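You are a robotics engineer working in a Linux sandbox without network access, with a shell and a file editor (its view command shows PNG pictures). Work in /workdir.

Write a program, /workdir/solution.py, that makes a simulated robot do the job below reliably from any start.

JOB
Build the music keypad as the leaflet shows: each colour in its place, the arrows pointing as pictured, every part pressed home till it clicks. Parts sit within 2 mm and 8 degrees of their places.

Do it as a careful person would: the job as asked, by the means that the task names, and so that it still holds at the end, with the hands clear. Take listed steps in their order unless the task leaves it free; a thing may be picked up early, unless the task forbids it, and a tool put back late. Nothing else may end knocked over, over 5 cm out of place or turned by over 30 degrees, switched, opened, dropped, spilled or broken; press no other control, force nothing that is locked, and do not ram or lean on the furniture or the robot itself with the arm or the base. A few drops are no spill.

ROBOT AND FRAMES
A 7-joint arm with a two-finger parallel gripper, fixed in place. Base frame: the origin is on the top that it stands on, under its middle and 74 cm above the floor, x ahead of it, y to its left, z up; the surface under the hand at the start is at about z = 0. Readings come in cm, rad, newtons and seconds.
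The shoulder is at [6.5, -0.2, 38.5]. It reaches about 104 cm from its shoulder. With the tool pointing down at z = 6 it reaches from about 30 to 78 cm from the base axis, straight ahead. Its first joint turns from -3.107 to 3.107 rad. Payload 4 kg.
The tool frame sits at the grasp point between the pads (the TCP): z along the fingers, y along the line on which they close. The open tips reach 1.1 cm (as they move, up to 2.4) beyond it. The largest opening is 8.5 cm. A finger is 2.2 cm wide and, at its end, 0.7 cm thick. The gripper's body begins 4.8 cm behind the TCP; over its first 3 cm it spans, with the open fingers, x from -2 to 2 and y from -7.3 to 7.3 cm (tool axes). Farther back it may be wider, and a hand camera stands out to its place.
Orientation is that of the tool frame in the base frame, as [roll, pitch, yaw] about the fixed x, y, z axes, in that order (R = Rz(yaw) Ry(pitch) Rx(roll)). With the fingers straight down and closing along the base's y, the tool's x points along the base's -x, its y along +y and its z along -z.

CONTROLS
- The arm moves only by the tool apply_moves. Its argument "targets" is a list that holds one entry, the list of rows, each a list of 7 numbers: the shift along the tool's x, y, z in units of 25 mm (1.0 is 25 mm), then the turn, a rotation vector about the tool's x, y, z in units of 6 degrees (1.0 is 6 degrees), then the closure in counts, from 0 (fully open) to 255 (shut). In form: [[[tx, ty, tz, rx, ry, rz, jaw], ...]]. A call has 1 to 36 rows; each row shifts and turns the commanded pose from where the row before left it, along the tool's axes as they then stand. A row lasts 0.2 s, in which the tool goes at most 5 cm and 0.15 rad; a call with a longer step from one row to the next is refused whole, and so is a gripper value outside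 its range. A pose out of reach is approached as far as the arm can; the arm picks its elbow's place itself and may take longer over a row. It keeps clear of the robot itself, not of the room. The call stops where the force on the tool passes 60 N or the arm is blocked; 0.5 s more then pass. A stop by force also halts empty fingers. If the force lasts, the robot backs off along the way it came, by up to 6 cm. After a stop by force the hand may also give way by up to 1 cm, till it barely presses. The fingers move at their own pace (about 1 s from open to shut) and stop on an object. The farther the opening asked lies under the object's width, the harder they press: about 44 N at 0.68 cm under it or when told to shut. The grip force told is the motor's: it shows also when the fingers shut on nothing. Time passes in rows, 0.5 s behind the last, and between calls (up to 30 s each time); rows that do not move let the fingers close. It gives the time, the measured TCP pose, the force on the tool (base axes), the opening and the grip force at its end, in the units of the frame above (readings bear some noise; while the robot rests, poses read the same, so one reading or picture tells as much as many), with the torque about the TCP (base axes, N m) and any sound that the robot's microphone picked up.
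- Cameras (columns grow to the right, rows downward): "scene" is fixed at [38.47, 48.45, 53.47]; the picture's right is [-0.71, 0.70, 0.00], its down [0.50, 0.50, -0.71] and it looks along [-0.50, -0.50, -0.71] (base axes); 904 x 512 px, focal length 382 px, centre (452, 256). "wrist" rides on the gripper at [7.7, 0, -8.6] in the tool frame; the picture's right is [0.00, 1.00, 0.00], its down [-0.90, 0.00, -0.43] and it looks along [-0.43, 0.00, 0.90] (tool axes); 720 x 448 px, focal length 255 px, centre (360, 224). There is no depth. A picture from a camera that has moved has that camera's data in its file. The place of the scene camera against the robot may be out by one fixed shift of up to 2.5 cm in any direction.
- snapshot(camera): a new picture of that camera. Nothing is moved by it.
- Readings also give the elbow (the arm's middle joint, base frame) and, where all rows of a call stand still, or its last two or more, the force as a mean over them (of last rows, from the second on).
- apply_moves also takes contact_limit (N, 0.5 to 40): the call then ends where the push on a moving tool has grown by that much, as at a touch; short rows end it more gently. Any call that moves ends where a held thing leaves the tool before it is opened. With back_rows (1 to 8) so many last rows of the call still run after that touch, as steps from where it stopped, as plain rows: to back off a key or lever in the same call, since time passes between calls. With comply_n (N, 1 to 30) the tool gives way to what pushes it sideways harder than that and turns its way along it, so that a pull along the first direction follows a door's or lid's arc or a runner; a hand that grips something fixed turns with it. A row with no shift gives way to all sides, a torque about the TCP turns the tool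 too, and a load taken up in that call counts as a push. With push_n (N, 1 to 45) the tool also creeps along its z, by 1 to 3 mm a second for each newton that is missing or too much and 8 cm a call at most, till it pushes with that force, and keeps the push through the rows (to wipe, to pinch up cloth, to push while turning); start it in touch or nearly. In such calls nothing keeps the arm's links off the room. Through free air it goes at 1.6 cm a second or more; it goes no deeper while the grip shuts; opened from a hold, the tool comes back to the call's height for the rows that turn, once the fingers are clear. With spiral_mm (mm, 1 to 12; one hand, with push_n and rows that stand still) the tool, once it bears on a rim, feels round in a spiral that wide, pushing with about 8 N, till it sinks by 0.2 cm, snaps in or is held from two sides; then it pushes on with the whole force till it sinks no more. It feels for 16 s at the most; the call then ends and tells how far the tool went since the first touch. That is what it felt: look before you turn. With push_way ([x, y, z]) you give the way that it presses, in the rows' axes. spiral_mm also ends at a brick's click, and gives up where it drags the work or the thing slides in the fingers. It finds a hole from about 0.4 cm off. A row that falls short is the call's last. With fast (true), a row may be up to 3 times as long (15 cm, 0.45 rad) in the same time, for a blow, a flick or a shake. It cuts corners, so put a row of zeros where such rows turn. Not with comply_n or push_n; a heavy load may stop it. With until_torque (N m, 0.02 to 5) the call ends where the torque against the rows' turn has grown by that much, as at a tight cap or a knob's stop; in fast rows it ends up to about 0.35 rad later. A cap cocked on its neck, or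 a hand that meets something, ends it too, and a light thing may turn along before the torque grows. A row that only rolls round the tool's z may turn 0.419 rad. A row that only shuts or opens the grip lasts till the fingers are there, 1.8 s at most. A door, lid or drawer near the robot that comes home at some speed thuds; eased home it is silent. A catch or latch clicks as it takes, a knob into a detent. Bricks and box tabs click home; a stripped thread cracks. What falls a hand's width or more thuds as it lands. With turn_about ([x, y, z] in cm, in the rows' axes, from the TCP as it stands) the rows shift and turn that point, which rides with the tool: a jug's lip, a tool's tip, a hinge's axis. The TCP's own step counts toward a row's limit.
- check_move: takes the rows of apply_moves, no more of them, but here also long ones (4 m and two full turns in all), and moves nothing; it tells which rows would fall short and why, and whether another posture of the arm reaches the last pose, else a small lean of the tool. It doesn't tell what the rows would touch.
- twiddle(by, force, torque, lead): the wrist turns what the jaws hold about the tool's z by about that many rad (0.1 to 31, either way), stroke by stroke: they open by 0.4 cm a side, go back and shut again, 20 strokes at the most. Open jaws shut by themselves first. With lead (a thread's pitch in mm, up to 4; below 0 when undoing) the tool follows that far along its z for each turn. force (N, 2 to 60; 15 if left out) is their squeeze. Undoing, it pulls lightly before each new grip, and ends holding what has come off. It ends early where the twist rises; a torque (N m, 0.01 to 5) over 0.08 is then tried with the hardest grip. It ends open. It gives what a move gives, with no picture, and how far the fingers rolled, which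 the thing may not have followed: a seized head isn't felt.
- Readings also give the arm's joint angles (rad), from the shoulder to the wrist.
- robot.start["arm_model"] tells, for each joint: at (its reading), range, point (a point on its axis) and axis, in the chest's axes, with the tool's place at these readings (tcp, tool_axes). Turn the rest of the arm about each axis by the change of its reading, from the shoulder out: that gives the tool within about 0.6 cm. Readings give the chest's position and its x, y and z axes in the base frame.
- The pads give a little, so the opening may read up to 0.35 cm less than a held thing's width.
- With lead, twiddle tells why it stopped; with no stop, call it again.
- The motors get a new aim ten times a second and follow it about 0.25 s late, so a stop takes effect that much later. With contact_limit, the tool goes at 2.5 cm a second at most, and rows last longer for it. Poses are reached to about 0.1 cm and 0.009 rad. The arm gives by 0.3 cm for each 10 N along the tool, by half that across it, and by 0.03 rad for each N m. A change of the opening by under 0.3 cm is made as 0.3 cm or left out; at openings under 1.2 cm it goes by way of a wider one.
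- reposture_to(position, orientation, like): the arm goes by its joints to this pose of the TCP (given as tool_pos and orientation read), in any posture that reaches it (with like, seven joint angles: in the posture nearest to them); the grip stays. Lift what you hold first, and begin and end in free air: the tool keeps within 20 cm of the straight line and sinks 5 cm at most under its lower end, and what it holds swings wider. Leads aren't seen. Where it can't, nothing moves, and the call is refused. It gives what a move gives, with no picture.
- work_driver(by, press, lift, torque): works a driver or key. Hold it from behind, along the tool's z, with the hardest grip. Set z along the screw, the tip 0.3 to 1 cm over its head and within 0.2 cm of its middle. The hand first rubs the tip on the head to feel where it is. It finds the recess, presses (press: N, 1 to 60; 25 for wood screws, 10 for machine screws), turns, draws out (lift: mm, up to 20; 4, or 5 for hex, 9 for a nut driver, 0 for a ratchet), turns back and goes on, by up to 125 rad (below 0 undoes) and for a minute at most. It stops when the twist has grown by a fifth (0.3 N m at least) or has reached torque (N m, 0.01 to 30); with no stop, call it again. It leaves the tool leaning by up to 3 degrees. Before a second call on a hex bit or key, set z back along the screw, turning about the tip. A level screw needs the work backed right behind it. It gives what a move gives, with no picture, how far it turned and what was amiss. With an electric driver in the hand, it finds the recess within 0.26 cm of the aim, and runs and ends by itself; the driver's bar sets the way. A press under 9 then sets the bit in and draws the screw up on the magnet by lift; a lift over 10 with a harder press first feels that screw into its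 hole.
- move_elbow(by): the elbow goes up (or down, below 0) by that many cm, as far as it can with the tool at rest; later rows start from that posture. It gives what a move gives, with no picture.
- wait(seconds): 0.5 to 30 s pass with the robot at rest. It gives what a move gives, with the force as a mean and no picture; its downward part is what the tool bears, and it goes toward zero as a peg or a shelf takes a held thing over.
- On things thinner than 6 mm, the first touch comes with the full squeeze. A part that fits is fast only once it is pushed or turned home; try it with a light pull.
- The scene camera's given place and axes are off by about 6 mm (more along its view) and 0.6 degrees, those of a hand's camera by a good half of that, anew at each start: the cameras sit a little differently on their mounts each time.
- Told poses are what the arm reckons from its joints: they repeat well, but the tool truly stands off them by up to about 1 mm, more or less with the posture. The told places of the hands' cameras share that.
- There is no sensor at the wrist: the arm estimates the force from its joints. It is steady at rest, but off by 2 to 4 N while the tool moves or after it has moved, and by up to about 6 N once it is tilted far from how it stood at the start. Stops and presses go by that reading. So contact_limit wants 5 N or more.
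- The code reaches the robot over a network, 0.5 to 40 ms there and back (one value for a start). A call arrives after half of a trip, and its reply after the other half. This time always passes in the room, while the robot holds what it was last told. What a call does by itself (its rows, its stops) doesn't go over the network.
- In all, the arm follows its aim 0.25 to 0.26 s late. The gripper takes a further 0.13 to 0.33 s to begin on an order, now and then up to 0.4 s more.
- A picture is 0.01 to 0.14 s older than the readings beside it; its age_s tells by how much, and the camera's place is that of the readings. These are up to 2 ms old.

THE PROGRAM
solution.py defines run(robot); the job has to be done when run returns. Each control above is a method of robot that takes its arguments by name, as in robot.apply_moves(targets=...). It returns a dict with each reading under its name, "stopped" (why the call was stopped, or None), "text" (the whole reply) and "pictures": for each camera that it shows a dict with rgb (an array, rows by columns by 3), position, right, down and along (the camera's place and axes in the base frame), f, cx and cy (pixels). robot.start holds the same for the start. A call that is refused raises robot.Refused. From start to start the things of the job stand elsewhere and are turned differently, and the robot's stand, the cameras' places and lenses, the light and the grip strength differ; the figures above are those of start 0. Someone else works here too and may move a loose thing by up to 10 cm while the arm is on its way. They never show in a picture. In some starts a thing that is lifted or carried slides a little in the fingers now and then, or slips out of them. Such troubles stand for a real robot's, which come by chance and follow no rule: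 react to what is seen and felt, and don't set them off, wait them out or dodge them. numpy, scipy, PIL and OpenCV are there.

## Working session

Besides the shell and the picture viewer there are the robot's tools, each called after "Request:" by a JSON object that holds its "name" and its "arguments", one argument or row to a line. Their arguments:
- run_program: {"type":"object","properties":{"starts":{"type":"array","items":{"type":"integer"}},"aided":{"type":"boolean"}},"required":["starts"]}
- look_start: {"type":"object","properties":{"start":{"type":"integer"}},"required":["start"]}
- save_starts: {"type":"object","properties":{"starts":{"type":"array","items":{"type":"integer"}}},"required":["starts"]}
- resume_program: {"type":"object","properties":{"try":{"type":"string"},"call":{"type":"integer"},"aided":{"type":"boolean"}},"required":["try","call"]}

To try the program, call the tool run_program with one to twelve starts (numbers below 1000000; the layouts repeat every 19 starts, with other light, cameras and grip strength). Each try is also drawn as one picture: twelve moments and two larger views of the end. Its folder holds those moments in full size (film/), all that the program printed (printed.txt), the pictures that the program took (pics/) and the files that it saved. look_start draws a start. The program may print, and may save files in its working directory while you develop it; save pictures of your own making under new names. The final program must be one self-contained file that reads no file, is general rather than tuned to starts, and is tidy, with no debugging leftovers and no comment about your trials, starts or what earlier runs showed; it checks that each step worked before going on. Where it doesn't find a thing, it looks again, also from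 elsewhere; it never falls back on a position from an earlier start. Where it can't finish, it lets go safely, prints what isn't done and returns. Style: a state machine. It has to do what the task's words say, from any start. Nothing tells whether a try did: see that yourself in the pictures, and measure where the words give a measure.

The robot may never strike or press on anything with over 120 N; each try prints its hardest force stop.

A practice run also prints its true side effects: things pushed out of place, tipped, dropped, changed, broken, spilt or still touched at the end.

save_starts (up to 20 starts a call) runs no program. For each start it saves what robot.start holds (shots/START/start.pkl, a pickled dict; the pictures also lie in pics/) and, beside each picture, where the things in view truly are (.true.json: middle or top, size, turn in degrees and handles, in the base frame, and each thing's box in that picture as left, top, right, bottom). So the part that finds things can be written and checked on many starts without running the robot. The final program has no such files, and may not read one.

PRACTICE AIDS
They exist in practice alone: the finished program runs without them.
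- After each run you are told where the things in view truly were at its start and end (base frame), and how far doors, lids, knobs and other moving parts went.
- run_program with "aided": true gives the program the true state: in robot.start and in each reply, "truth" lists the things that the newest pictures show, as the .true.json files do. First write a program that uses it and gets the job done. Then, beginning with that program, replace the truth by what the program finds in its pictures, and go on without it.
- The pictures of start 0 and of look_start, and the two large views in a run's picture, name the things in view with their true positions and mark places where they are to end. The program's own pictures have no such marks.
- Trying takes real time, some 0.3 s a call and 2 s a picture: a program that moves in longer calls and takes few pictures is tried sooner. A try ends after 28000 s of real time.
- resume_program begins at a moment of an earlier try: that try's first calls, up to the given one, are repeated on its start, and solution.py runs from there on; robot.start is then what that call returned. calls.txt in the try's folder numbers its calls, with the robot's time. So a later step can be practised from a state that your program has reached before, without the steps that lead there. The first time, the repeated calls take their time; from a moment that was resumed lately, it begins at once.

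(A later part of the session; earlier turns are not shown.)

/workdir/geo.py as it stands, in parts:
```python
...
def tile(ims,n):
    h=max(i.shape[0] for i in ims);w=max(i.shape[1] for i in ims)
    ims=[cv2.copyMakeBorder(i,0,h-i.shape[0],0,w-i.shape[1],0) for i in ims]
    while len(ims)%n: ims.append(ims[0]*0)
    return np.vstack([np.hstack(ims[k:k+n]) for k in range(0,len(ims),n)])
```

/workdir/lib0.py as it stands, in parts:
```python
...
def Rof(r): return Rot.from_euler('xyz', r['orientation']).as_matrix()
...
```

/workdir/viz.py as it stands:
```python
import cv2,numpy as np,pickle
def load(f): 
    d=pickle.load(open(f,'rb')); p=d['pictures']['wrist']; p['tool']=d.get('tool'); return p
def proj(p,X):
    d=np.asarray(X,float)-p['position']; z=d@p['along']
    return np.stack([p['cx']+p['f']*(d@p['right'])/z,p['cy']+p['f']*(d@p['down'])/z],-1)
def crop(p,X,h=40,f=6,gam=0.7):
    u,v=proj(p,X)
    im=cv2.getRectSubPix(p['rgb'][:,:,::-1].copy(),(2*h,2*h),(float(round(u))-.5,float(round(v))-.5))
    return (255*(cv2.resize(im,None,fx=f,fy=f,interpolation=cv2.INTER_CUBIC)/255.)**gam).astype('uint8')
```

Request:
{"name": "run_program", "arguments": {
  "starts": [7],
  "aided": true
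}}

```text
start 7: the program ran to its end; ended at 96 s after 91 calls; force stops 0; side effects: none; picture: runs/008_start7/film.png
truly, at the start (base frame, cm): keypad case middle [57.3, 6.4, 1.4], turned 21.0 degrees; blue key switch middle [51.0, -3.1, 0.9], turned 99.0 degrees; teal key cap middle [72.3, 12.6, 0.5], turned -179.0 degrees; red key switch middle [68.4, -1.9, 0.9], turned 67.0 degrees; white key cap middle [54.5, -9.8, 0.5], turned -62.0 degrees; yellow key switch middle [69.2, 8.6, 0.9], turned -107.0 degrees; pink key cap middle [75.6, -5.2, 0.5], turned 46.0 degrees; green key switch middle [38.3, 12.6, 0.9], turned 83.0 degrees; orange key cap middle [48.8, -16.1, 0.5], turned -75.0 degrees; volume knob middle [55.1, -4.1, 0.8], turned -68.0 degrees; switch holder middle [39.9, 2.7, 0.4], turned 0.0 degrees; keypad leaflet middle [50.2, 29.4, 13.3], turned 0.0 degrees
truly, at the end (base frame, cm): keypad case middle [57.1, 6.4, 1.4], turned 21.0 degrees; blue key switch middle [53.3, 4.9, 1.8], turned 111.0 degrees; teal key cap middle [53.3, 4.9, 2.9], turned -159.0 degrees; red key switch middle [55.1, 5.6, 1.8], turned 111.0 degrees; white key cap middle [54.5, -9.8, 0.5], turned -62.0 degrees; yellow key switch middle [69.2, 8.6, 0.9], turned -107.0 degrees; pink key cap middle [75.6, -5.2, 0.5], turned 46.0 degrees; green key switch middle [38.3, 12.6, 0.9], turned 83.0 degrees; orange key cap middle [48.8, -16.1, 0.5], turned -75.0 degrees; volume knob middle [61.2, 7.9, 2.5], turned -62.0 degrees; keypad leaflet middle [50.2, 29.4, 13.3], turned 0.0 degrees; switch holder middle [39.9, 2.7, 0.4], turned 0.0 degrees
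| contact_force: [-0.7, -1.6, 4.2] | grip_width: 2.21 | grip_force: 29.1
knob t: 82.1 | tool_pos: [61.57, 8.08, 5.82] | contact_force: [-2.0, -1.9, 8.7] | grip_width: 2.21 | grip_force: 29.1
knob t: 82.8 | tool_pos: [61.51, 7.99, 5.11] | contact_force: [1.3, -0.6, 1.0] | grip_width: 2.21 | grip_force: 28.7
knob t: 83.5 | tool_pos: [61.51, 7.99, 5.11] | contact_force: [-1.2, -1.0, 6.9] | grip_width: 2.21 | grip_force: 29.1
knob t: 84.2 | tool_pos: [61.51, 7.99, 5.11] | contact_force: [-2.7, -1.2, 10.5] | grip_width: 2.21 | grip_force: 28.5
knob t: 84.9 | tool_pos: [61.51, 7.99, 5.11] | contact_force: [-5.0, -1.6, 16.0] | grip_width: 2.21 | grip_force: 28.6
knob t: 85.6 | tool_pos: [61.5, 7.99, 4.53] | contact_force: [-2.2, -1.0, 8.7] | grip_width: 2.21 | grip_force: 28.9 | heard: snap
knob t: 86.3 | tool_pos: [61.5, 7.99, 4.53] | contact_force: [-3.9, -1.1, 13.5] | grip_width: 2.21 | grip_force: 28.4
knob t: 87.0 | tool_pos: [61.5, 7.99, 4.53] | contact_force: [-5.3, -1.3, 17.3] | grip_width: 2.21 | grip_force: 28.9
knob t: 87.7 | tool_pos: [61.57, 8.01, 4.28] | contact_force: [-5.2, -1.3, 17.2] | grip_width: 2.21 | grip_force: 28.6
knob t: 88.5 | tool_pos: [61.61, 8.03, 4.09] | contact_force: [-6.2, -1.4, 19.1] | grip_width: 2.16 | grip_force: 27.9
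knob t: 89.2 | tool_pos: [61.61, 8.03, 4.09] | contact_force: [-7.2, -1.8, 23.6] | grip_width: 2.16 | grip_force: 28.8
knob t: 89.9 | tool_pos: [61.61, 8.03, 4.08] | contact_force: [-8.7, -2.0, 27.2] | grip_width: 2.16 | grip_force: 28.7
knob t: 90.6 | tool_pos: [61.61, 8.03, 4.08] | contact_force: [-11.0, -2.4, 32.7] | grip_width: 2.16 | grip_force: 28.3
knob t: 91.3 | tool_pos: [61.61, 8.03, 4.08] | contact_force: [-12.5, -2.7, 36.4] | grip_width: 2.16 | grip_force: 28.8
knob t: 92.0 | tool_pos: [61.61, 8.03, 4.08] | contact_force: [-14.8, -3.1, 41.8] | grip_width: 2.16 | grip_force: 28.7
knob t: 92.7 | tool_pos: [61.61, 8.03, 4.08] | contact_force: [-16.4, -3.3, 45.6] | grip_width: 2.16 | grip_force: 28.5
open t: 95.2 | tool_pos: [61.58, 8.03, 4.08] | contact_force: [0.4, -0.8, -0.2] | mean force: [0.36, -0.86, 0.04] | grip_width: 3.47 | grip_force: 0.1
up t: 96.1 | tool_pos: [61.55, 7.98, 8.03] | contact_force: [1.4, -1.3, -0.7] | grip_width: 3.47 | grip_force: 0.3
dict_keys(['stopped', 'text', 't', 'tool_pos', 'orientation', 'contact_force', 'wrist_torque', 'grip_width', 'grip_force', 'joint angles', 'elbow', "joints allow a turn about the tool's z of", 'chest position', 'chest axes', 'truth', 'pictures'])
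```

```bash
cd /workdir; cat runs/008*/printed.txt | sed 's/contact_force/F/; s/grip_//g; s/tool_pos/p/'
```

```text
ik [-0.21  0.5   0.    1.97  0.    0.68  0.21] 5.008616057558058e-16
grip t: 13.2 | p: [51.07, -3.11, 3.32] | F: [2.4, -1.4, -0.1] | mean force: [2.34, -1.34, -0.07] | width: 1.36 | force: 28.0
blue t: 17.6 | p: [53.53, 4.98, 4.2] | F: [-0.3, -0.4, 2.3] | width: 1.36 | force: 28.8 | heard: snap
blue t: 18.4 | p: [53.53, 4.98, 4.2] | F: [-1.5, -0.7, 7.0] | width: 1.36 | force: 28.8
blue t: 19.1 | p: [53.54, 4.99, 4.2] | F: [-2.7, -0.8, 11.3] | width: 1.36 | force: 28.8
blue t: 19.8 | p: [53.55, 4.99, 4.2] | F: [-4.6, -1.0, 16.7] | width: 1.36 | force: 28.8
blue t: 20.5 | p: [53.55, 4.99, 4.2] | F: [-6.4, -1.3, 23.0] | width: 1.36 | force: 29.0
blue t: 21.2 | p: [53.56, 4.99, 4.2] | F: [-8.0, -1.6, 27.9] | width: 1.36 | force: 29.3
blue t: 21.9 | p: [53.57, 4.99, 4.18] | F: [-9.0, -1.6, 31.8] | width: 1.36 | force: 28.8
blue t: 22.6 | p: [53.57, 5.0, 4.17] | F: [-10.2, -1.7, 35.6] | width: 1.36 | force: 28.9
blue t: 23.3 | p: [53.57, 5.0, 4.16] | F: [-11.2, -1.0, 41.3] | width: 1.36 | force: 28.5
blue t: 24.0 | p: [53.57, 5.0, 4.15] | F: [-12.5, -1.2, 45.4] | width: 1.36 | force: 28.8
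open t: 26.3 | p: [53.49, 4.98, 4.15] | F: [0.4, -0.7, 0.1] | mean force: [0.32, -0.66, 0.17] | width: 2.97 | force: 0.1
up t: 27.2 | p: [53.53, 4.97, 8.02] | F: [0.3, -0.8, -1.2] | width: 2.97 | force: 0.0
grip t: 33.6 | p: [68.47, -1.87, 3.29] | F: [0.9, 0.2, 0.6] | mean force: [0.87, 0.22, 0.54] | width: 1.36 | force: 29.1
red spiral t: 45.2 | p: [55.23, 5.6, 4.19] | F: [0.5, -0.4, 1.5] | mean force: [1.3, -0.67, 9.55] | width: 1.36 | force: 29.2 | the tool went since the first touch: [-0.31, -0.09, -0.5] | heard: snap | stopped in row 5: it sank and bears again, or is held from two sides; the commanded pose is now the measured one
open t: 47.0 | p: [55.29, 5.6, 4.14] | F: [2.1, 0.1, 1.0] | mean force: [1.25, -0.08, 1.28] | width: 2.97 | force: 0.0
up t: 47.6 | p: [55.34, 5.63, 7.98] | F: [2.6, 0.6, 2.0] | width: 2.97 | force: 0.1
grip t: 53.4 | p: [72.42, 12.53, 2.61] | F: [1.2, -0.6, 1.6] | mean force: [1.14, -0.62, 1.57] | width: 1.73 | force: 28.8
teal t: 58.3 | p: [53.58, 4.94, 5.55] | F: [0.8, -1.2, -0.3] | width: 1.73 | force: 28.9
teal t: 59.0 | p: [53.58, 4.94, 5.29] | F: [0.5, -1.1, -0.4] | width: 1.73 | force: 28.5
teal t: 59.7 | p: [53.55, 4.94, 5.08] | F: [0.0, -0.8, 0.0] | width: 1.73 | force: 28.4
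teal t: 60.4 | p: [53.56, 4.94, 5.06] | F: [-1.8, -1.2, 5.8] | width: 1.73 | force: 29.2
teal t: 61.1 | p: [53.56, 4.94, 5.04] | F: [-2.9, -1.3, 9.6] | width: 1.73 | force: 28.7
teal t: 61.9 | p: [53.56, 4.94, 4.95] | F: [-5.8, -1.0, 15.3] | width: 1.73 | force: 29.1 | heard: snap
teal t: 62.6 | p: [53.56, 4.94, 4.95] | F: [-6.9, -1.2, 19.0] | width: 1.73 | force: 29.0
teal t: 63.3 | p: [53.57, 4.94, 4.95] | F: [-8.3, -1.4, 23.2] | width: 1.73 | force: 28.7
teal t: 64.0 | p: [53.56, 4.94, 4.94] | F: [-9.0, -2.1, 29.0] | width: 1.73 | force: 28.7
teal t: 64.7 | p: [53.56, 4.94, 4.94] | F: [-11.4, -1.8, 33.5] | width: 1.73 | force: 29.0
teal t: 65.4 | p: [53.57, 4.94, 4.94] | F: [-13.6, -1.8, 40.1] | width: 1.73 | force: 28.7
teal t: 66.1 | p: [53.56, 4.94, 4.94] | F: [-13.4, -2.7, 43.4] | width: 1.73 | force: 29.0
open t: 68.6 | p: [53.51, 4.94, 4.95] | F: [0.4, -0.7, 0.4] | mean force: [0.27, -0.71, 0.57] | width: 2.92 | force: 0.1
up t: 69.5 | p: [53.55, 4.98, 7.99] | F: [1.4, -0.8, 0.3] | width: 2.92 | force: 0.0
grip t: 74.8 | p: [55.19, -4.07, 3.02] | F: [1.5, 0.2, 1.4] | mean force: [1.36, 0.3, 1.24] | width: 2.21 | force: 29.0
knob t: 80.7 | p: [61.51, 8.05, 5.8] | F: [0.8, -1.4, 0.4] | width: 2.21 | force: 29.6
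knob t: 81.4 | p: [61.53, 8.06, 5.82] | F: [-0.7, -1.6, 4.2] | width: 2.21 | force: 29.1
knob t: 82.1 | p: [61.57, 8.08, 5.82] | F: [-2.0, -1.9, 8.7] | width: 2.21 | force: 29.1
knob t: 82.8 | p: [61.51, 7.99, 5.11] | F: [1.3, -0.6, 1.0] | width: 2.21 | force: 28.7
knob t: 83.5 | p: [61.51, 7.99, 5.11] | F: [-1.2, -1.0, 6.9] | width: 2.21 | force: 29.1
knob t: 84.2 | p: [61.51, 7.99, 5.11] | F: [-2.7, -1.2, 10.5] | width: 2.21 | force: 28.5
knob t: 84.9 | p: [61.51, 7.99, 5.11] | F: [-5.0, -1.6, 16.0] | width: 2.21 | force: 28.6
knob t: 85.6 | p: [61.5, 7.99, 4.53] | F: [-2.2, -1.0, 8.7] | width: 2.21 | force: 28.9 | heard: snap
knob t: 86.3 | p: [61.5, 7.99, 4.53] | F: [-3.9, -1.1, 13.5] | width: 2.21 | force: 28.4
knob t: 87.0 | p: [61.5, 7.99, 4.53] | F: [-5.3, -1.3, 17.3] | width: 2.21 | force: 28.9
knob t: 87.7 | p: [61.57, 8.01, 4.28] | F: [-5.2, -1.3, 17.2] | width: 2.21 | force: 28.6
knob t: 88.5 | p: [61.61, 8.03, 4.09] | F: [-6.2, -1.4, 19.1] | width: 2.16 | force: 27.9
knob t: 89.2 | p: [61.61, 8.03, 4.09] | F: [-7.2, -1.8, 23.6] | width: 2.16 | force: 28.8
knob t: 89.9 | p: [61.61, 8.03, 4.08] | F: [-8.7, -2.0, 27.2] | width: 2.16 | force: 28.7
knob t: 90.6 | p: [61.61, 8.03, 4.08] | F: [-11.0, -2.4, 32.7] | width: 2.16 | force: 28.3
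knob t: 91.3 | p: [61.61, 8.03, 4.08] | F: [-12.5, -2.7, 36.4] | width: 2.16 | force: 28.8
knob t: 92.0 | p: [61.61, 8.03, 4.08] | F: [-14.8, -3.1, 41.8] | width: 2.16 | force: 28.7
knob t: 92.7 | p: [61.61, 8.03, 4.08] | F: [-16.4, -3.3, 45.6] | width: 2.16 | force: 28.5
open t: 95.2 | p: [61.58, 8.03, 4.08] | F: [0.4, -0.8, -0.2] | mean force: [0.36, -0.86, 0.04] | width: 3.47 | force: 0.1
up t: 96.1 | p: [61.55, 7.98, 8.03] | F: [1.4, -1.3, -0.7] | width: 3.47 | force: 0.3
dict_keys(['stopped', 'text', 't', 'p', 'orientation', 'F', 'wrist_torque', 'width', 'force', 'joint angles', 'elbow', "joints allow a turn about the tool's z of", 'chest position', 'chest axes', 'truth', 'pictures'])
```

```bash
cd /workdir; python3 -c "
import cv2,numpy as np
def r(n):
    im=cv2.imread('runs/'+n+'.png')[150:330,280:440]
    return (255*(cv2.resize(im,None,fx=3,fy=3,interpolation=cv2.INTER_CUBIC)/255.)**0.7).astype('uint8')
L=['007_start7/pre','007_start7/held','007_start7/above','007_start7/above2','008_start7/teal_held','008_start7/teal_above','008_start7/teal_above2','008_start7/teal_after','008_start7/knob_held','008_start7/knob_above','008_start7/knob_above2','008_start7/knob_after']
cv2.imwrite('v/a.png',np.vstack([np.hstack([r(n) for n in L[k:k+4]]) for k in(0,4,8)]))
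"
```

```text
(no output)
```

View /workdir/v/a.png

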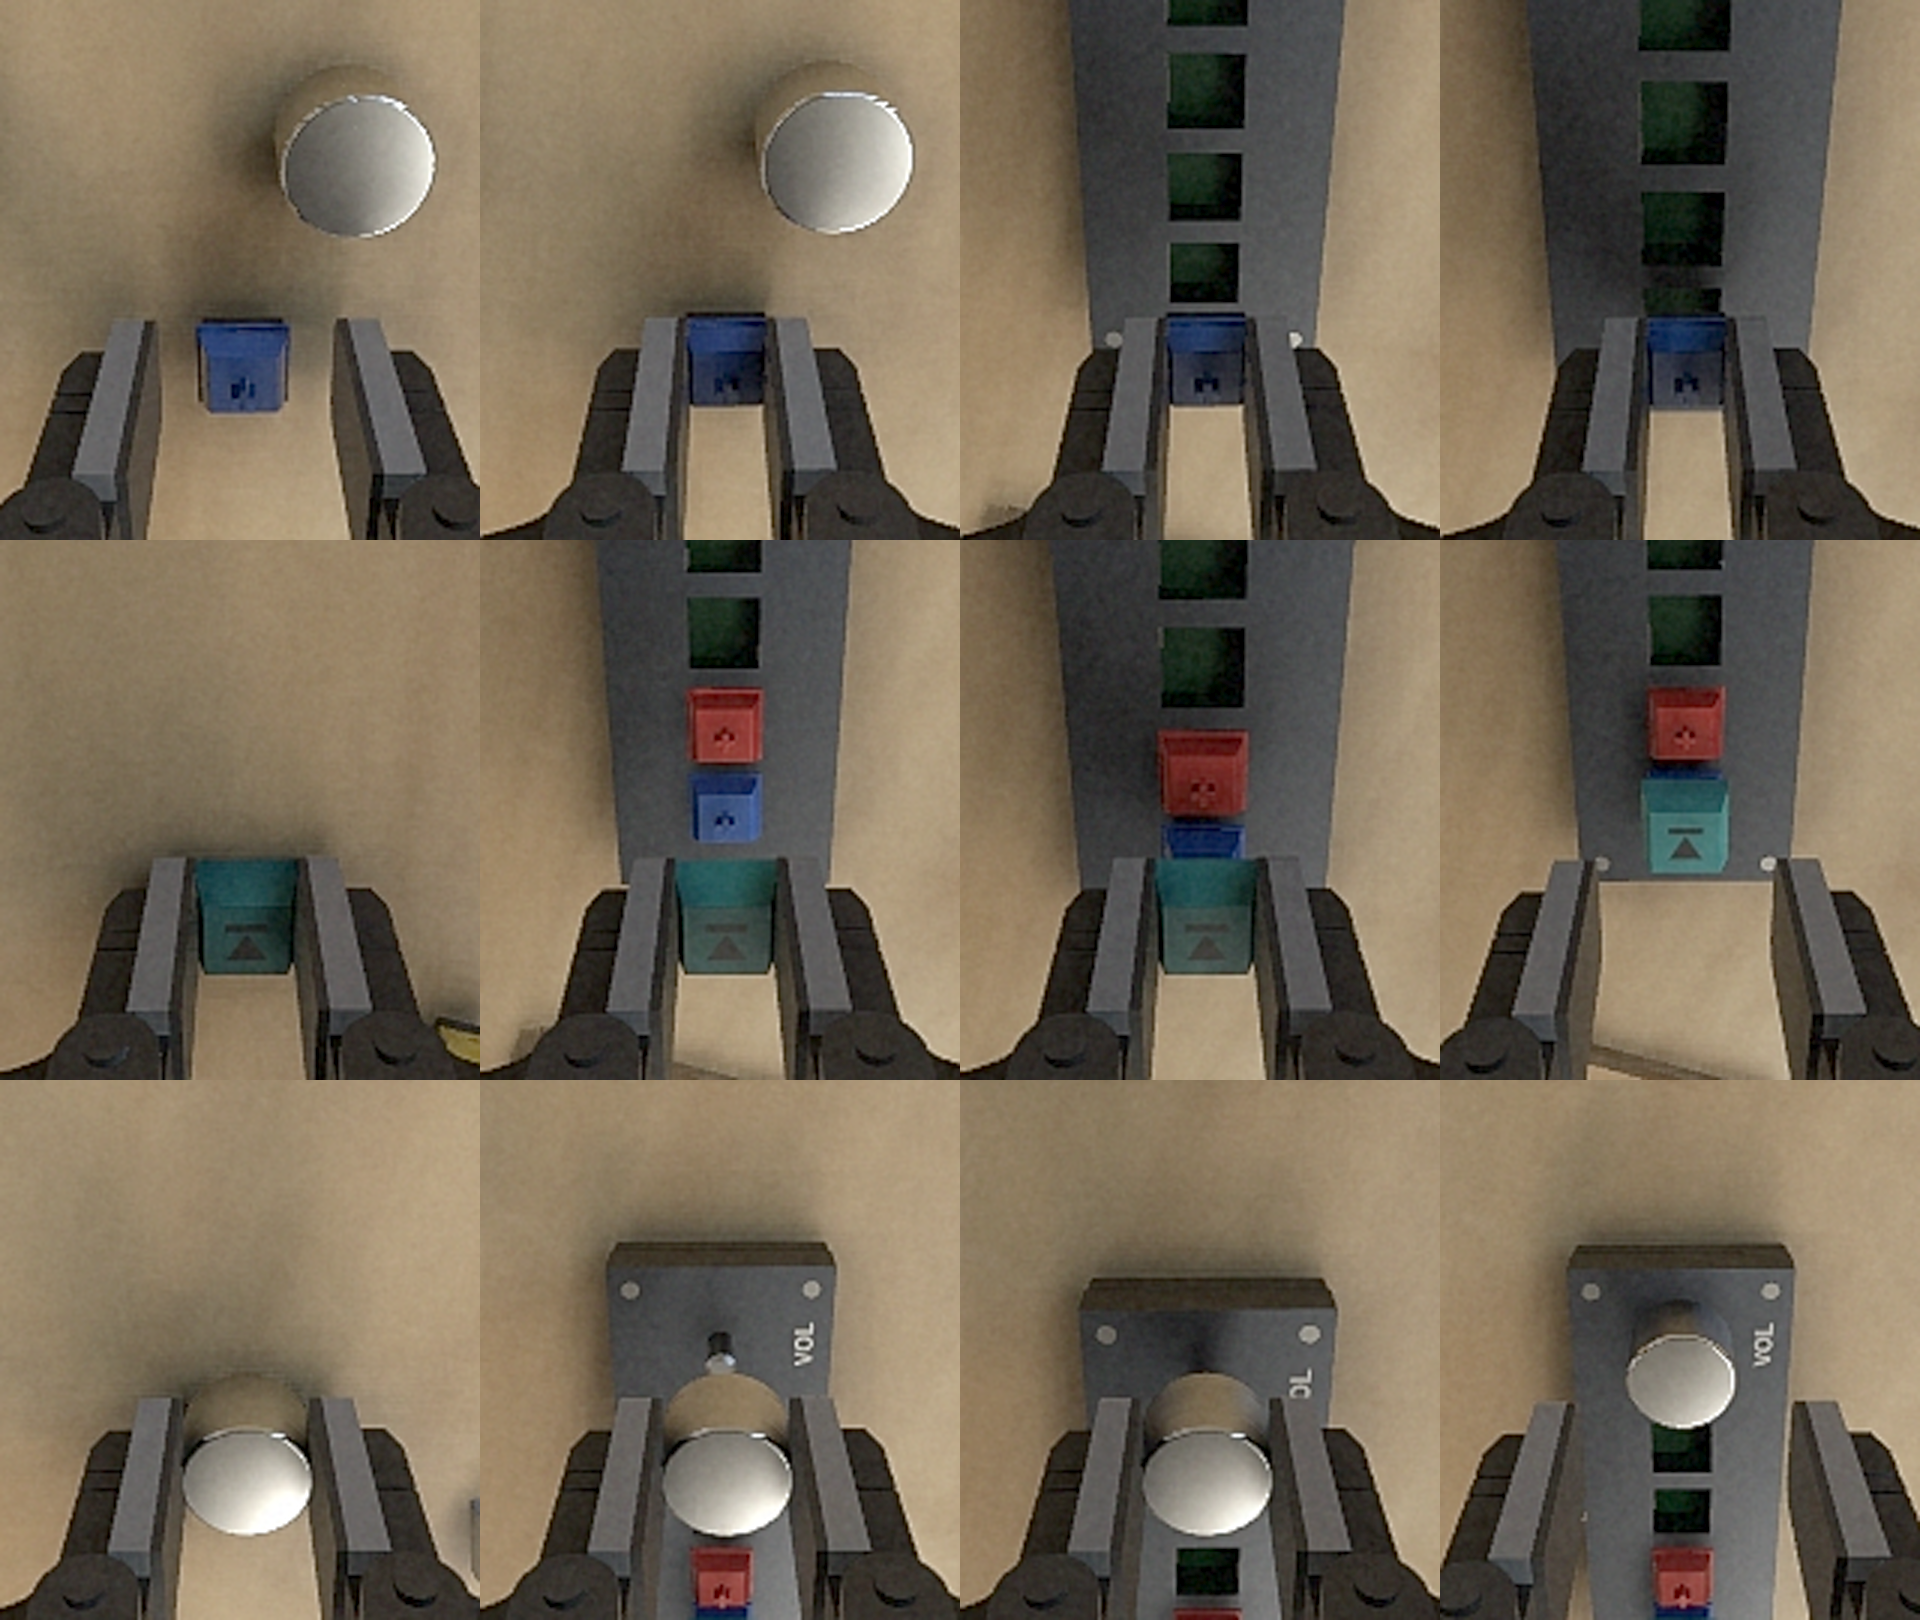

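```bash
cd /workdir; cat > g3.py <<'E'
from geo import *
import json
def pic(i,c):
    s=pickle.load(open(f'shots/{i}/start.pkl','rb'));return s,s['pictures'][c]
def pj(p,X):
    d=np.asarray(X,float)-p['position']; z=d@p['along']
    return np.stack([p['cx']+p['f']*(d@p['right'])/z,p['cy']+p['f']*(d@p['down'])/z],-1),z
def lines(im,p,segs,col,f=1):
    for A,B in segs:
        X=np.linspace(A,B,20);u,z=pj(p,X)
        for k in range(19):
            if z[k]>1 and z[k+1]>1: cv2.line(im,tuple((u[k]*f).astype(int)),tuple((u[k+1]*f).astype(int)),col,1)
def box(lo,hi,R=np.eye(3),t=np.zeros(3)):
    c=np.array([[x,y,z] for x in(lo[0],hi[0]) for y in(lo[1],hi[1]) for z in(lo[2],hi[2])],float)@R.T+t
    return [(c[i],c[j]) for i in range(8) for j in range(i) if bin(i^j).count('1')==1]
def cyl(x,y,r,z0,z1,R=np.eye(3),t=np.zeros(3)):
    a=np.linspace(0,2*np.pi,17);L=[]
    for z in(z0,z1):
        P=np.c_[x+r*np.cos(a),y+r*np.sin(a),z+0*a]@R.T+t;L+=list(zip(P[:-1],P[1:]))
    return L
def tri(obs):
    A=np.zeros((3,3));b=np.zeros(3)
    for p,(u,v) in obs:
        d=p['along']+p['right']*(u-p['cx'])/p['f']+p['down']*(v-p['cy'])/p['f'];d/=np.linalg.norm(d)
        M=np.eye(3)-np.outer(d,d);A+=M;b+=M@p['position']
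    return np.linalg.solve(A,b).round(1)
if __name__=='__main__':
    S=lambda i:pic(i,'scene')[1]
    print('front-left top',tri([(S(0),(452,272)),(S(3),(1540-904,877-512)),(S(9),(1577-904,966-512)),(S(16),(503,1278-1024)),(S(5),(1243-904,1232-1024))]))
    print('front-right top',tri([(S(0),(330,190)),(S(5),(1038-904,1172-1024)),(S(1),(1175-904,403)),(S(9),(1783-904,858-512))]))
    print('back-left top',tri([(S(5),(1297-904,1135-1024)),(S(16),(622,1345-1024))]))
    ims=[]
    for i,c in[(0,'scene'),(5,'scene'),(16,'scene'),(10,'scene'),(4,'scene'),(8,'scene')]:
        s,p=pic(i,c);im=(255*(p['rgb'][:,:,::-1]/255.)**0.6).astype('uint8').copy()
        lines(im,p,box([-9,-9,6],[12,15,10])+cyl(0,0,9,0,6)+cyl(-4,11,2,10,60),(0,255,0));ims.append(im)
    cv2.imwrite('v/a.png',tile(ims,2))
E
python3 g3.py
```

```text
front-left top [12.2 23.3 12. ]
front-right top [ 11.9 -12.9   9.9]
back-left top [-6.8 23.5 13. ]
```

View /workdir/v/a.png

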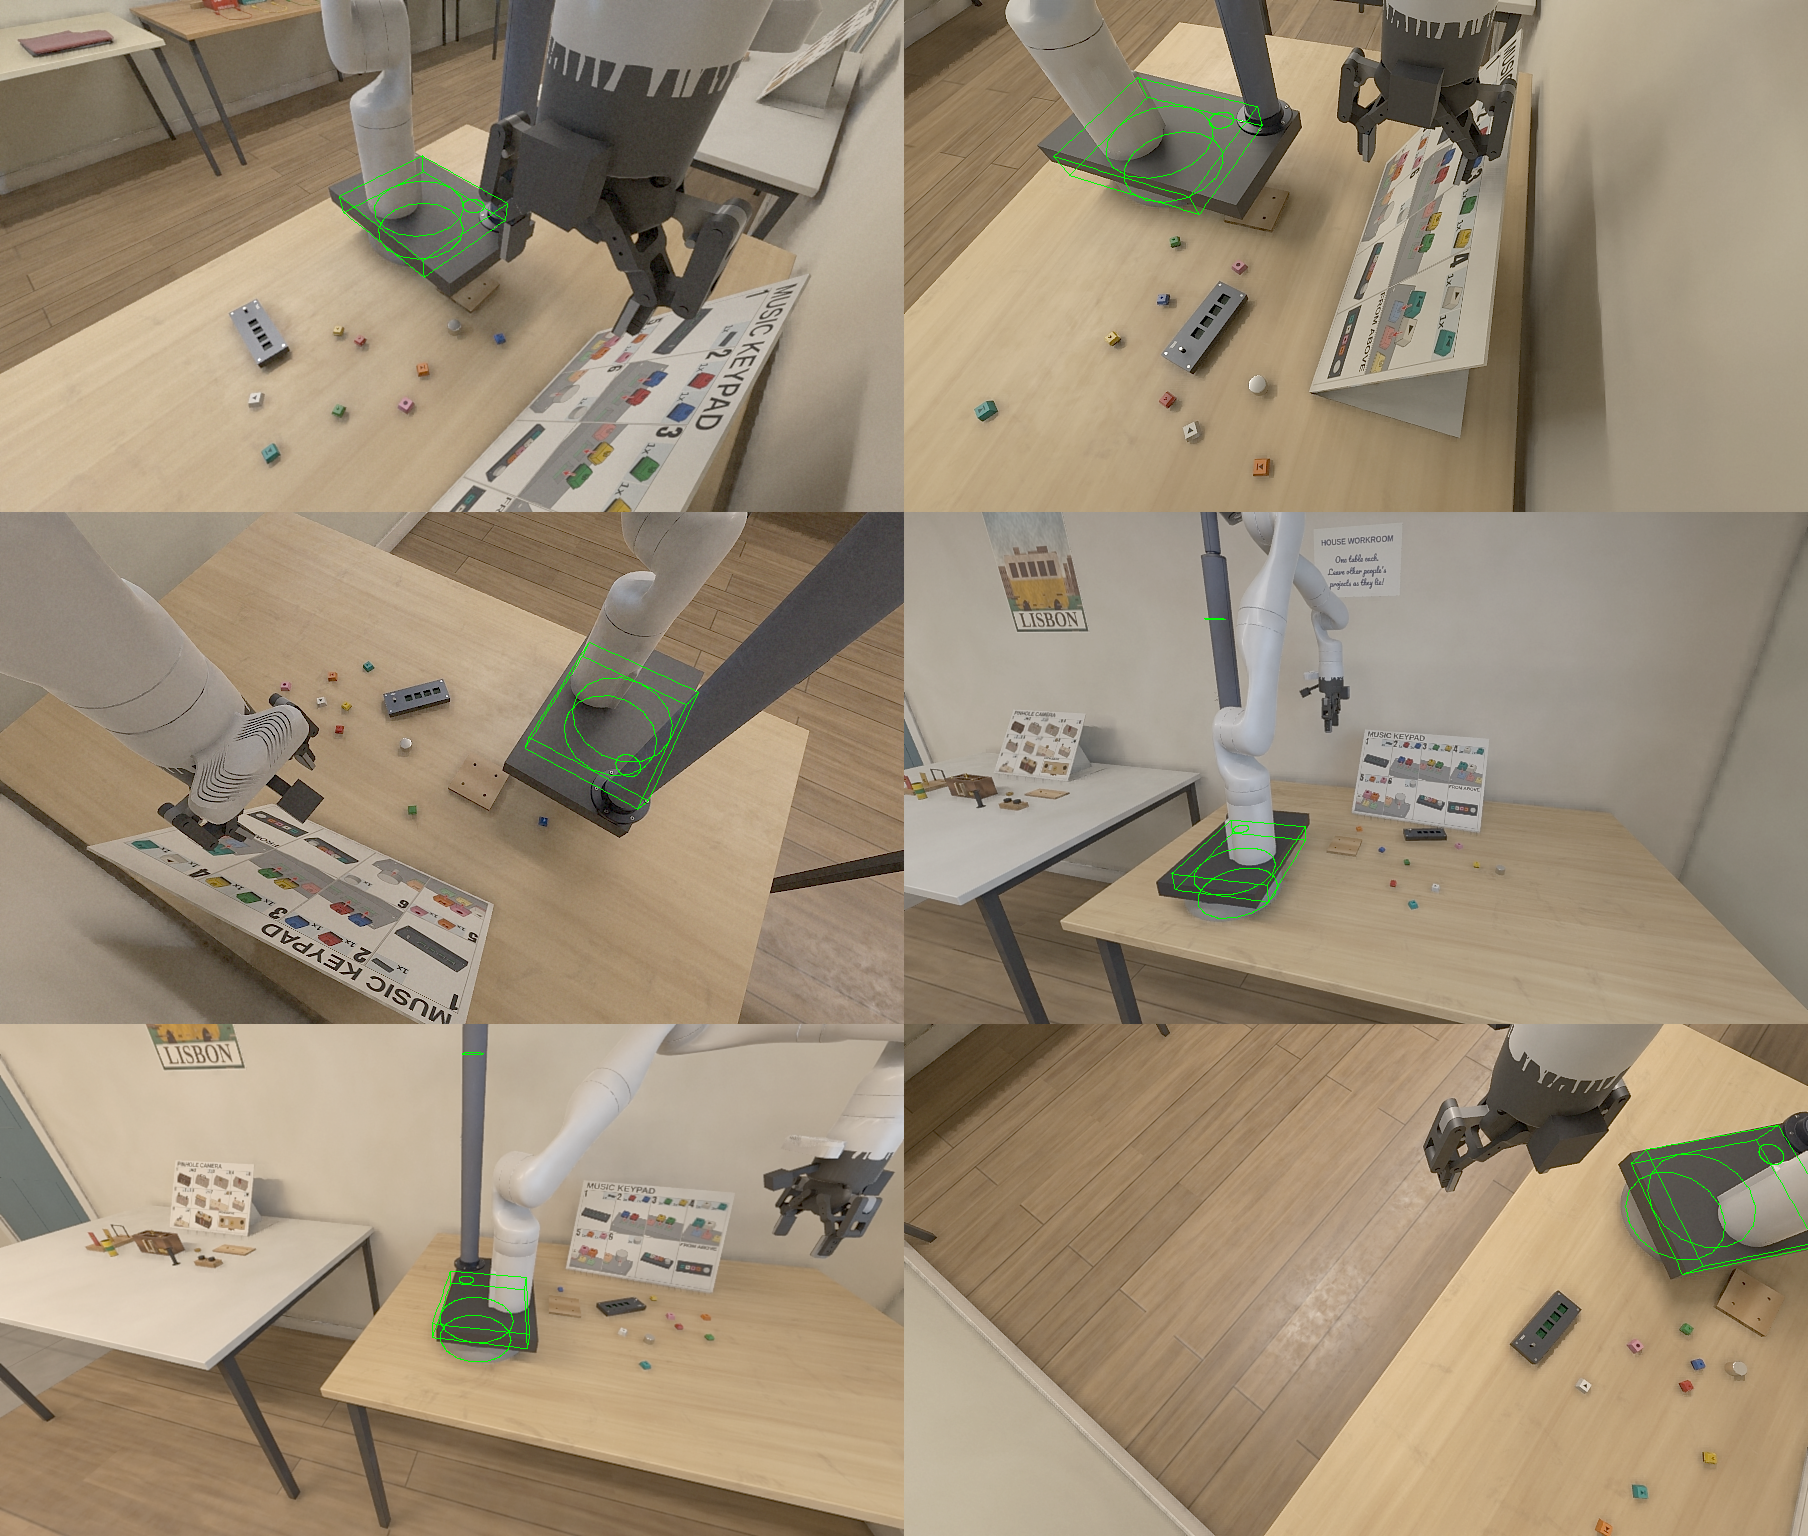

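```bash
cd /workdir; cat > g4.py <<'E'
from g3 import *
from lib0 import Rof
def stand(): return box([-10,-12,6],[12,21,10])+cyl(0,0,10,0,6)+cyl(-6,17,2.2,10,40)+cyl(6,0,4.7,10,30)
def leaflet(t):
    y=np.radians(t['yaw']);R=Rot.from_rotvec([0,0,y]).as_matrix();c=np.array(t['centre'])*[1,1,0]
    P=np.array([[-21,-9.65,0],[21,-9.65,0],[21,9.65,26.5],[-21,9.65,26.5]])@R.T+c
    return [(P[i],P[(i+1)%4]) for i in range(4)]+box([-21,-9.65,0],[21,9.65,0.01],R,c)
ims=[]
for i,c in[(0,'wrist'),(5,'wrist'),(10,'wrist'),(8,'wrist'),(5,'scene'),(16,'scene')]:
    s,p=pic(i,c);im=(255*(p['rgb'][:,:,::-1]/255.)**0.5).astype('uint8').copy()
    lines(im,p,stand(),(0,255,0))
    for cc in('scene','wrist'):
      for t in json.load(open(f'shots/{i}/pics/000_{cc}.true.json'))['things']:
        if 'leaflet' in t['name']: lines(im,p,leaflet(t),(0,0,255))
    ims.append(im)
cv2.imwrite('v/a.png',tile(ims,2))
ims=[]
for i in(12,9,3,5,4,13):
    s,p=pic(i,'scene');f=2
    im=(255*(cv2.resize(p['rgb'][:,:,::-1],None,fx=f,fy=f)/255.)**0.5).astype('uint8').copy()
    R=Rof(s);t=np.array(s['tool_pos'])
    lines(im,p,box([-1.1,-5,-3],[1.1,5,1.1],R,t)+box([-2,-7.3,-7.8],[2,7.3,-4.8],R,t)+cyl(0,0,4.6,-30,-9,R,t),(0,255,0),f)
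    lines(im,p,box([6.2,-2,-12],[11,2,-8],R,t)+box([3,-4.5,-18],[8.5,4.5,-15],R,t)+box([-6.5,-2.5,-13],[-3,2.5,-8],R,t),(0,0,255),f)
    u,_=pj(p,t+R@[0,0,-10]);u=(u*f).astype(int)
    im=cv2.copyMakeBorder(im,300,300,300,300,0)
    ims.append(im[u[1]:u[1]+600,u[0]:u[0]+600])
cv2.imwrite('v/b.png',tile(ims,3))
E
python3 g4.py
```

```text
(no output)
```

View /workdir/v/a.png

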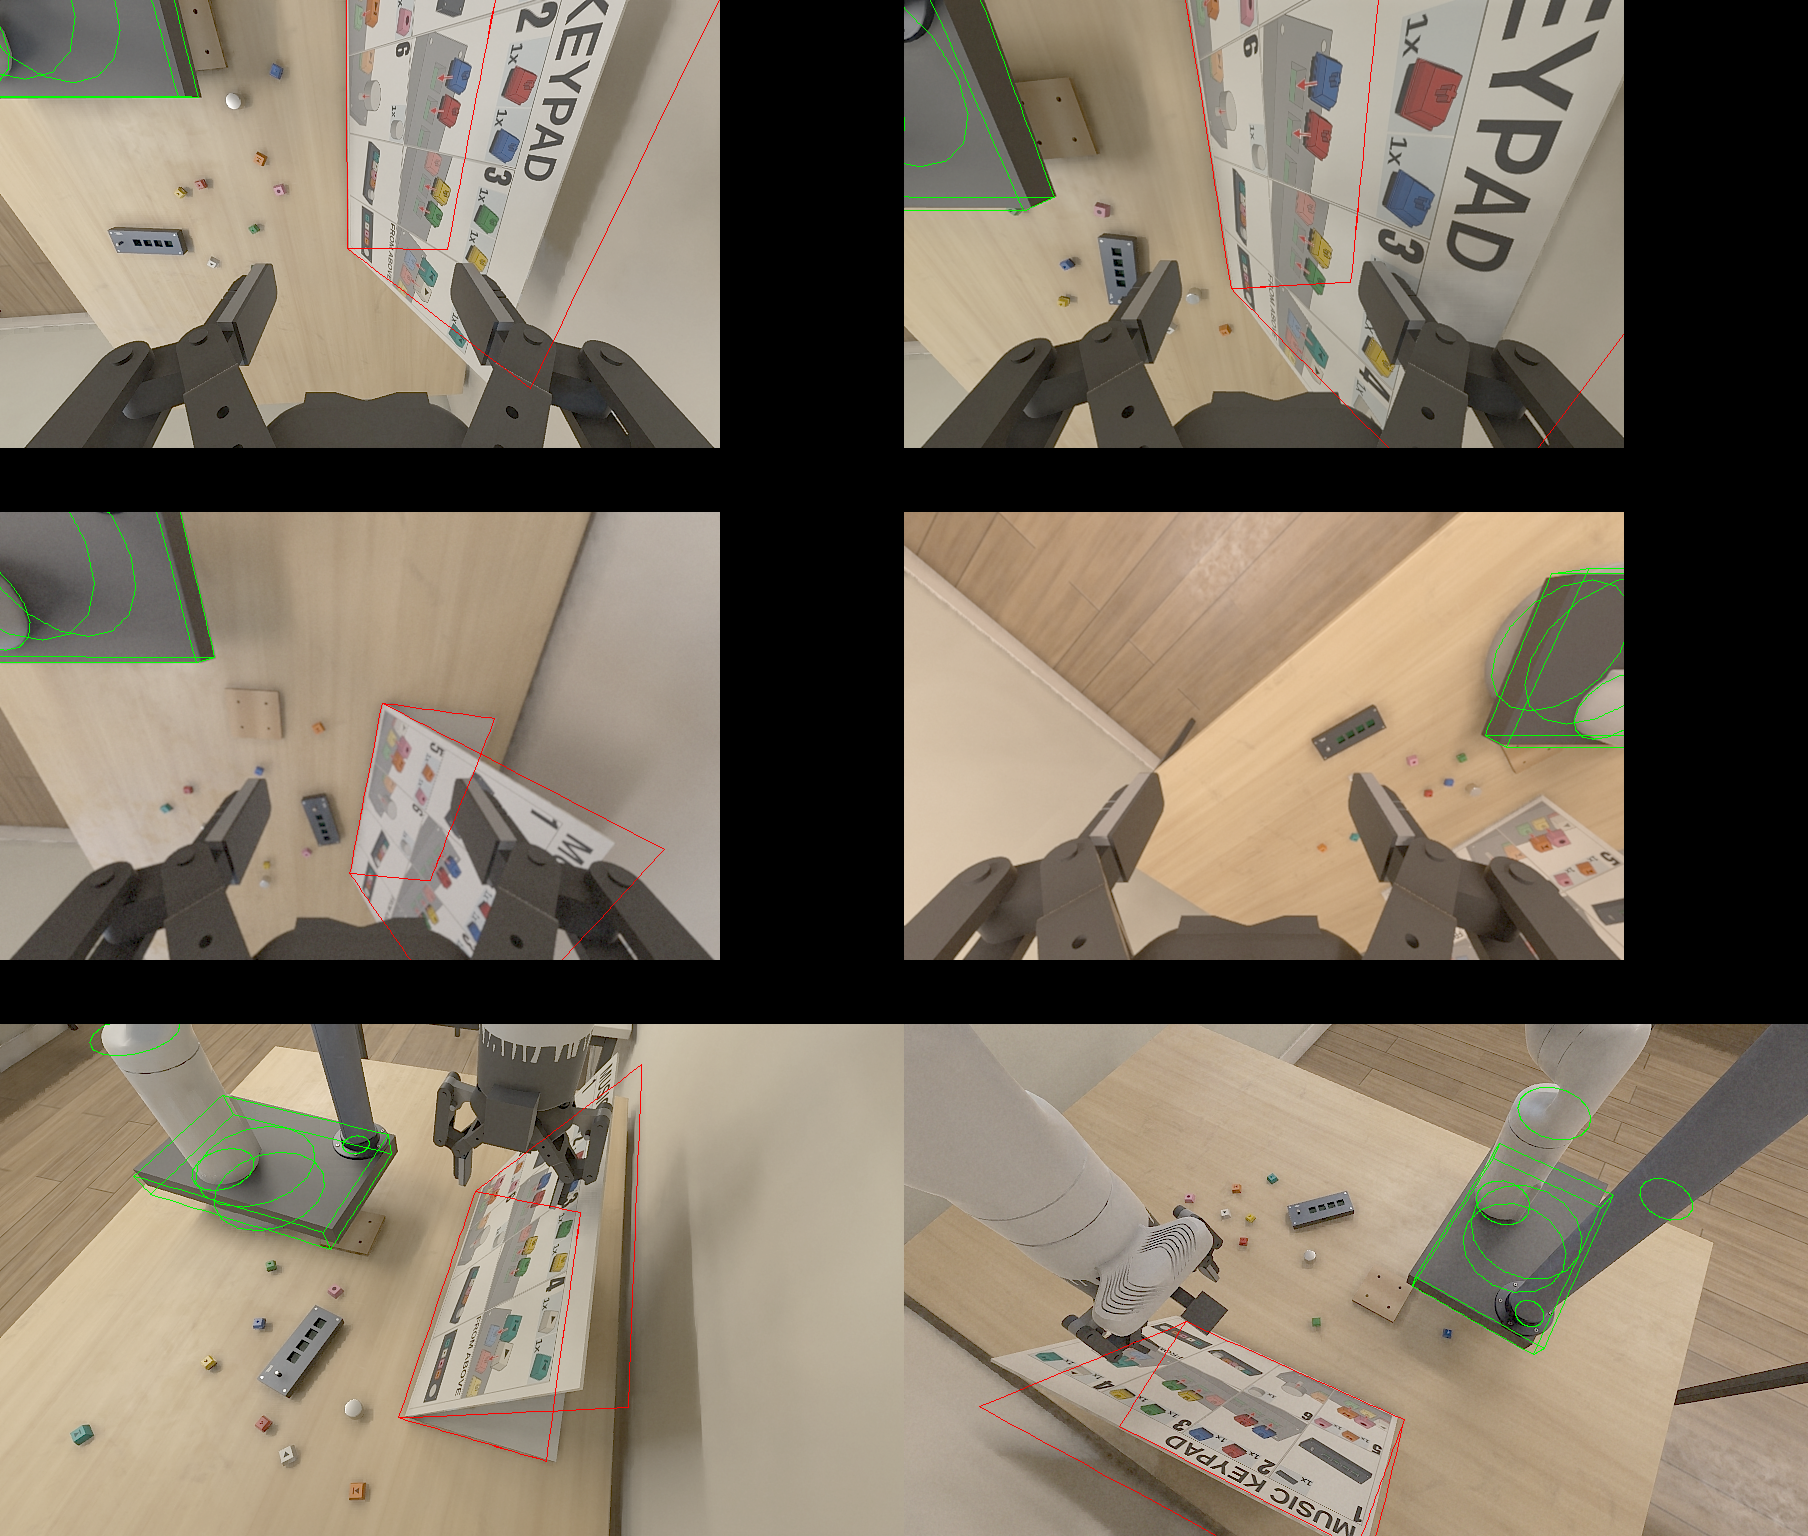

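View /workdir/v/b.png

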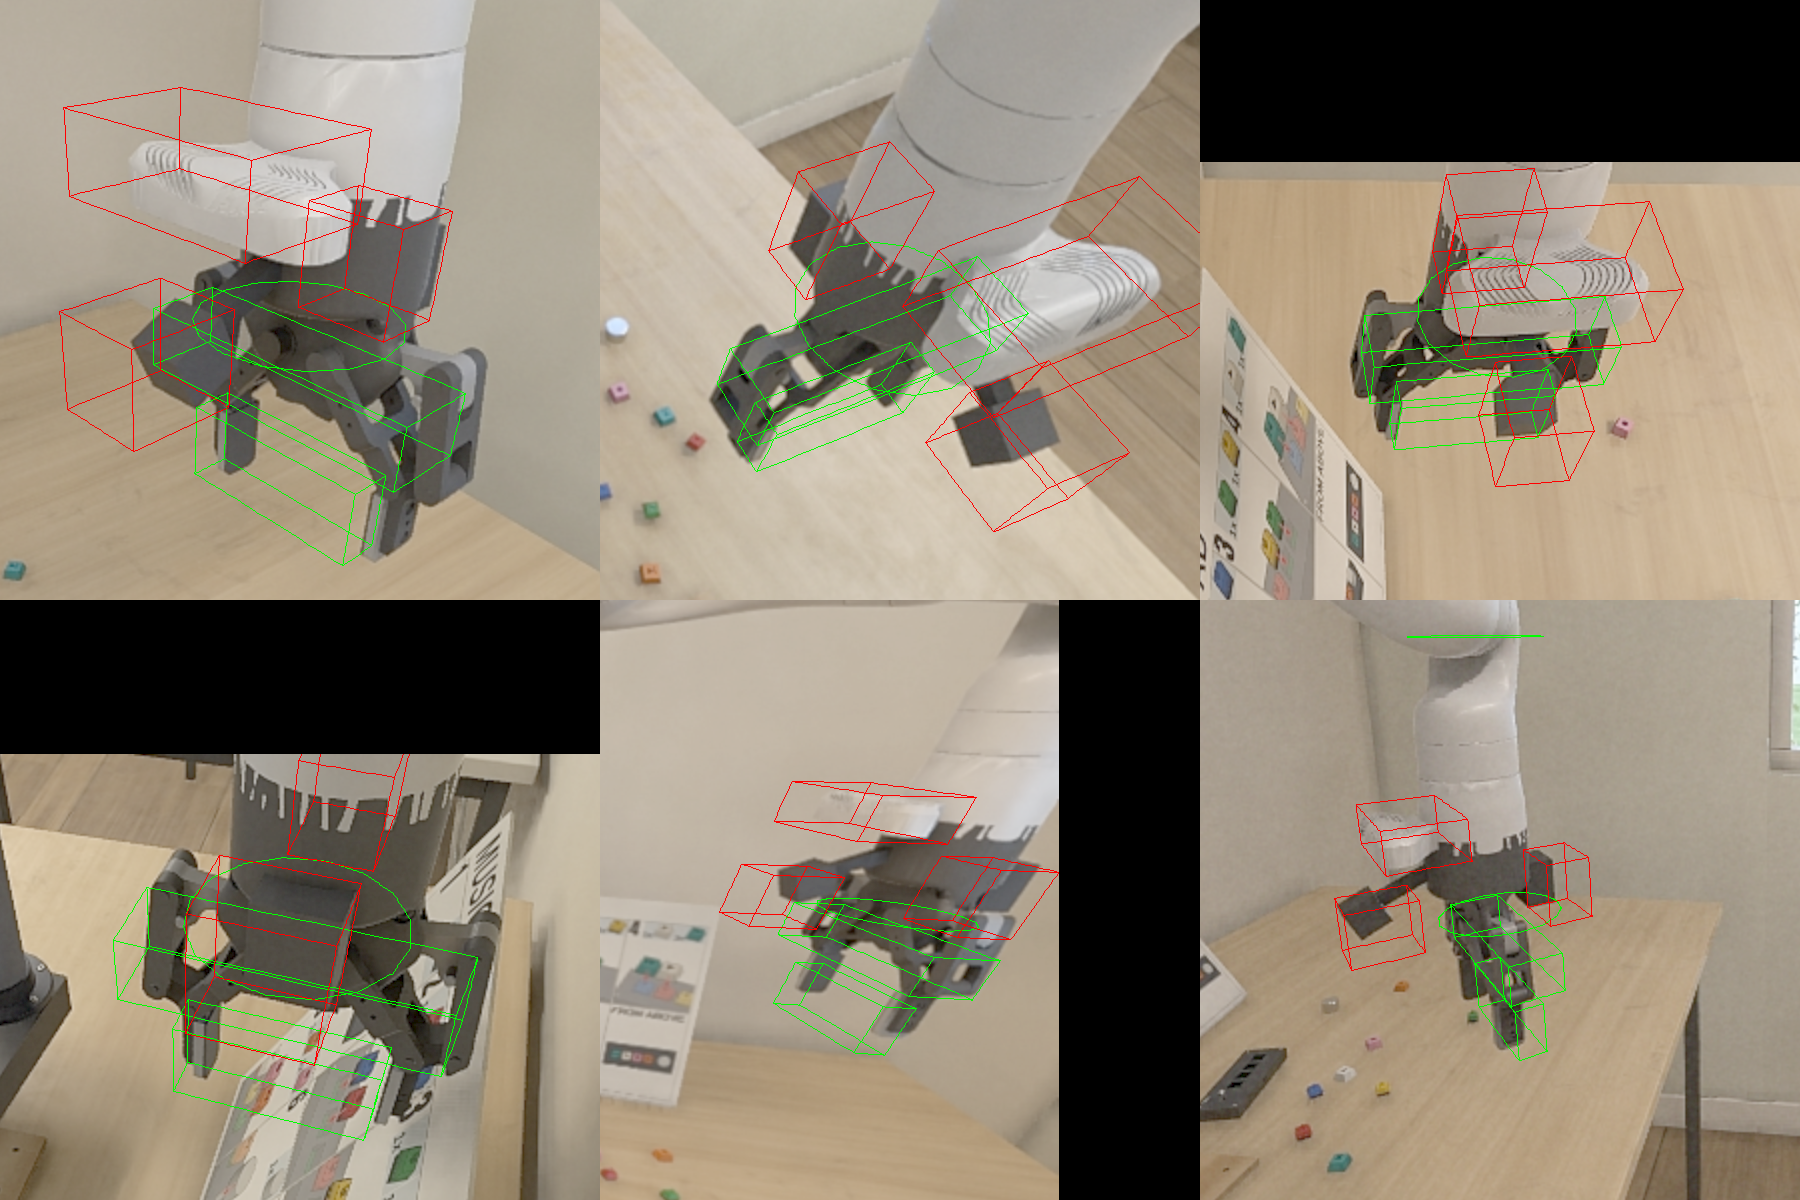

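Request:
{"name": "save_starts", "arguments": {
  "starts": [19,20,21,22,23,24,25,26,27,28,29,30,31,32,33,34,35,36,37]
}}

```text
shots/19: start.pkl, pics/000_scene.true.json, pics/000_wrist.true.json
shots/20: start.pkl, pics/000_scene.true.json, pics/000_wrist.true.json
shots/21: start.pkl, pics/000_scene.true.json, pics/000_wrist.true.json
shots/22: start.pkl, pics/000_scene.true.json, pics/000_wrist.true.json
shots/23: start.pkl, pics/000_scene.true.json, pics/000_wrist.true.json
shots/24: start.pkl, pics/000_scene.true.json, pics/000_wrist.true.json
shots/25: start.pkl, pics/000_scene.true.json, pics/000_wrist.true.json
shots/26: start.pkl, pics/000_scene.true.json, pics/000_wrist.true.json
shots/27: start.pkl, pics/000_scene.true.json, pics/000_wrist.true.json
shots/28: start.pkl, pics/000_scene.true.json, pics/000_wrist.true.json
shots/29: start.pkl, pics/000_scene.true.json, pics/000_wrist.true.json
shots/30: start.pkl, pics/000_scene.true.json, pics/000_wrist.true.json
shots/31: start.pkl, pics/000_scene.true.json, pics/000_wrist.true.json
shots/32: start.pkl, pics/000_scene.true.json, pics/000_wrist.true.json
shots/33: start.pkl, pics/000_scene.true.json, pics/000_wrist.true.json
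shots/34: start.pkl, pics/000_scene.true.json, pics/000_wrist.true.json
shots/35: start.pkl, pics/000_scene.true.json, pics/000_wrist.true.json
shots/36: start.pkl, pics/000_scene.true.json, pics/000_wrist.true.json
shots/37: start.pkl, pics/000_scene.true.json, pics/000_wrist.true.json
```

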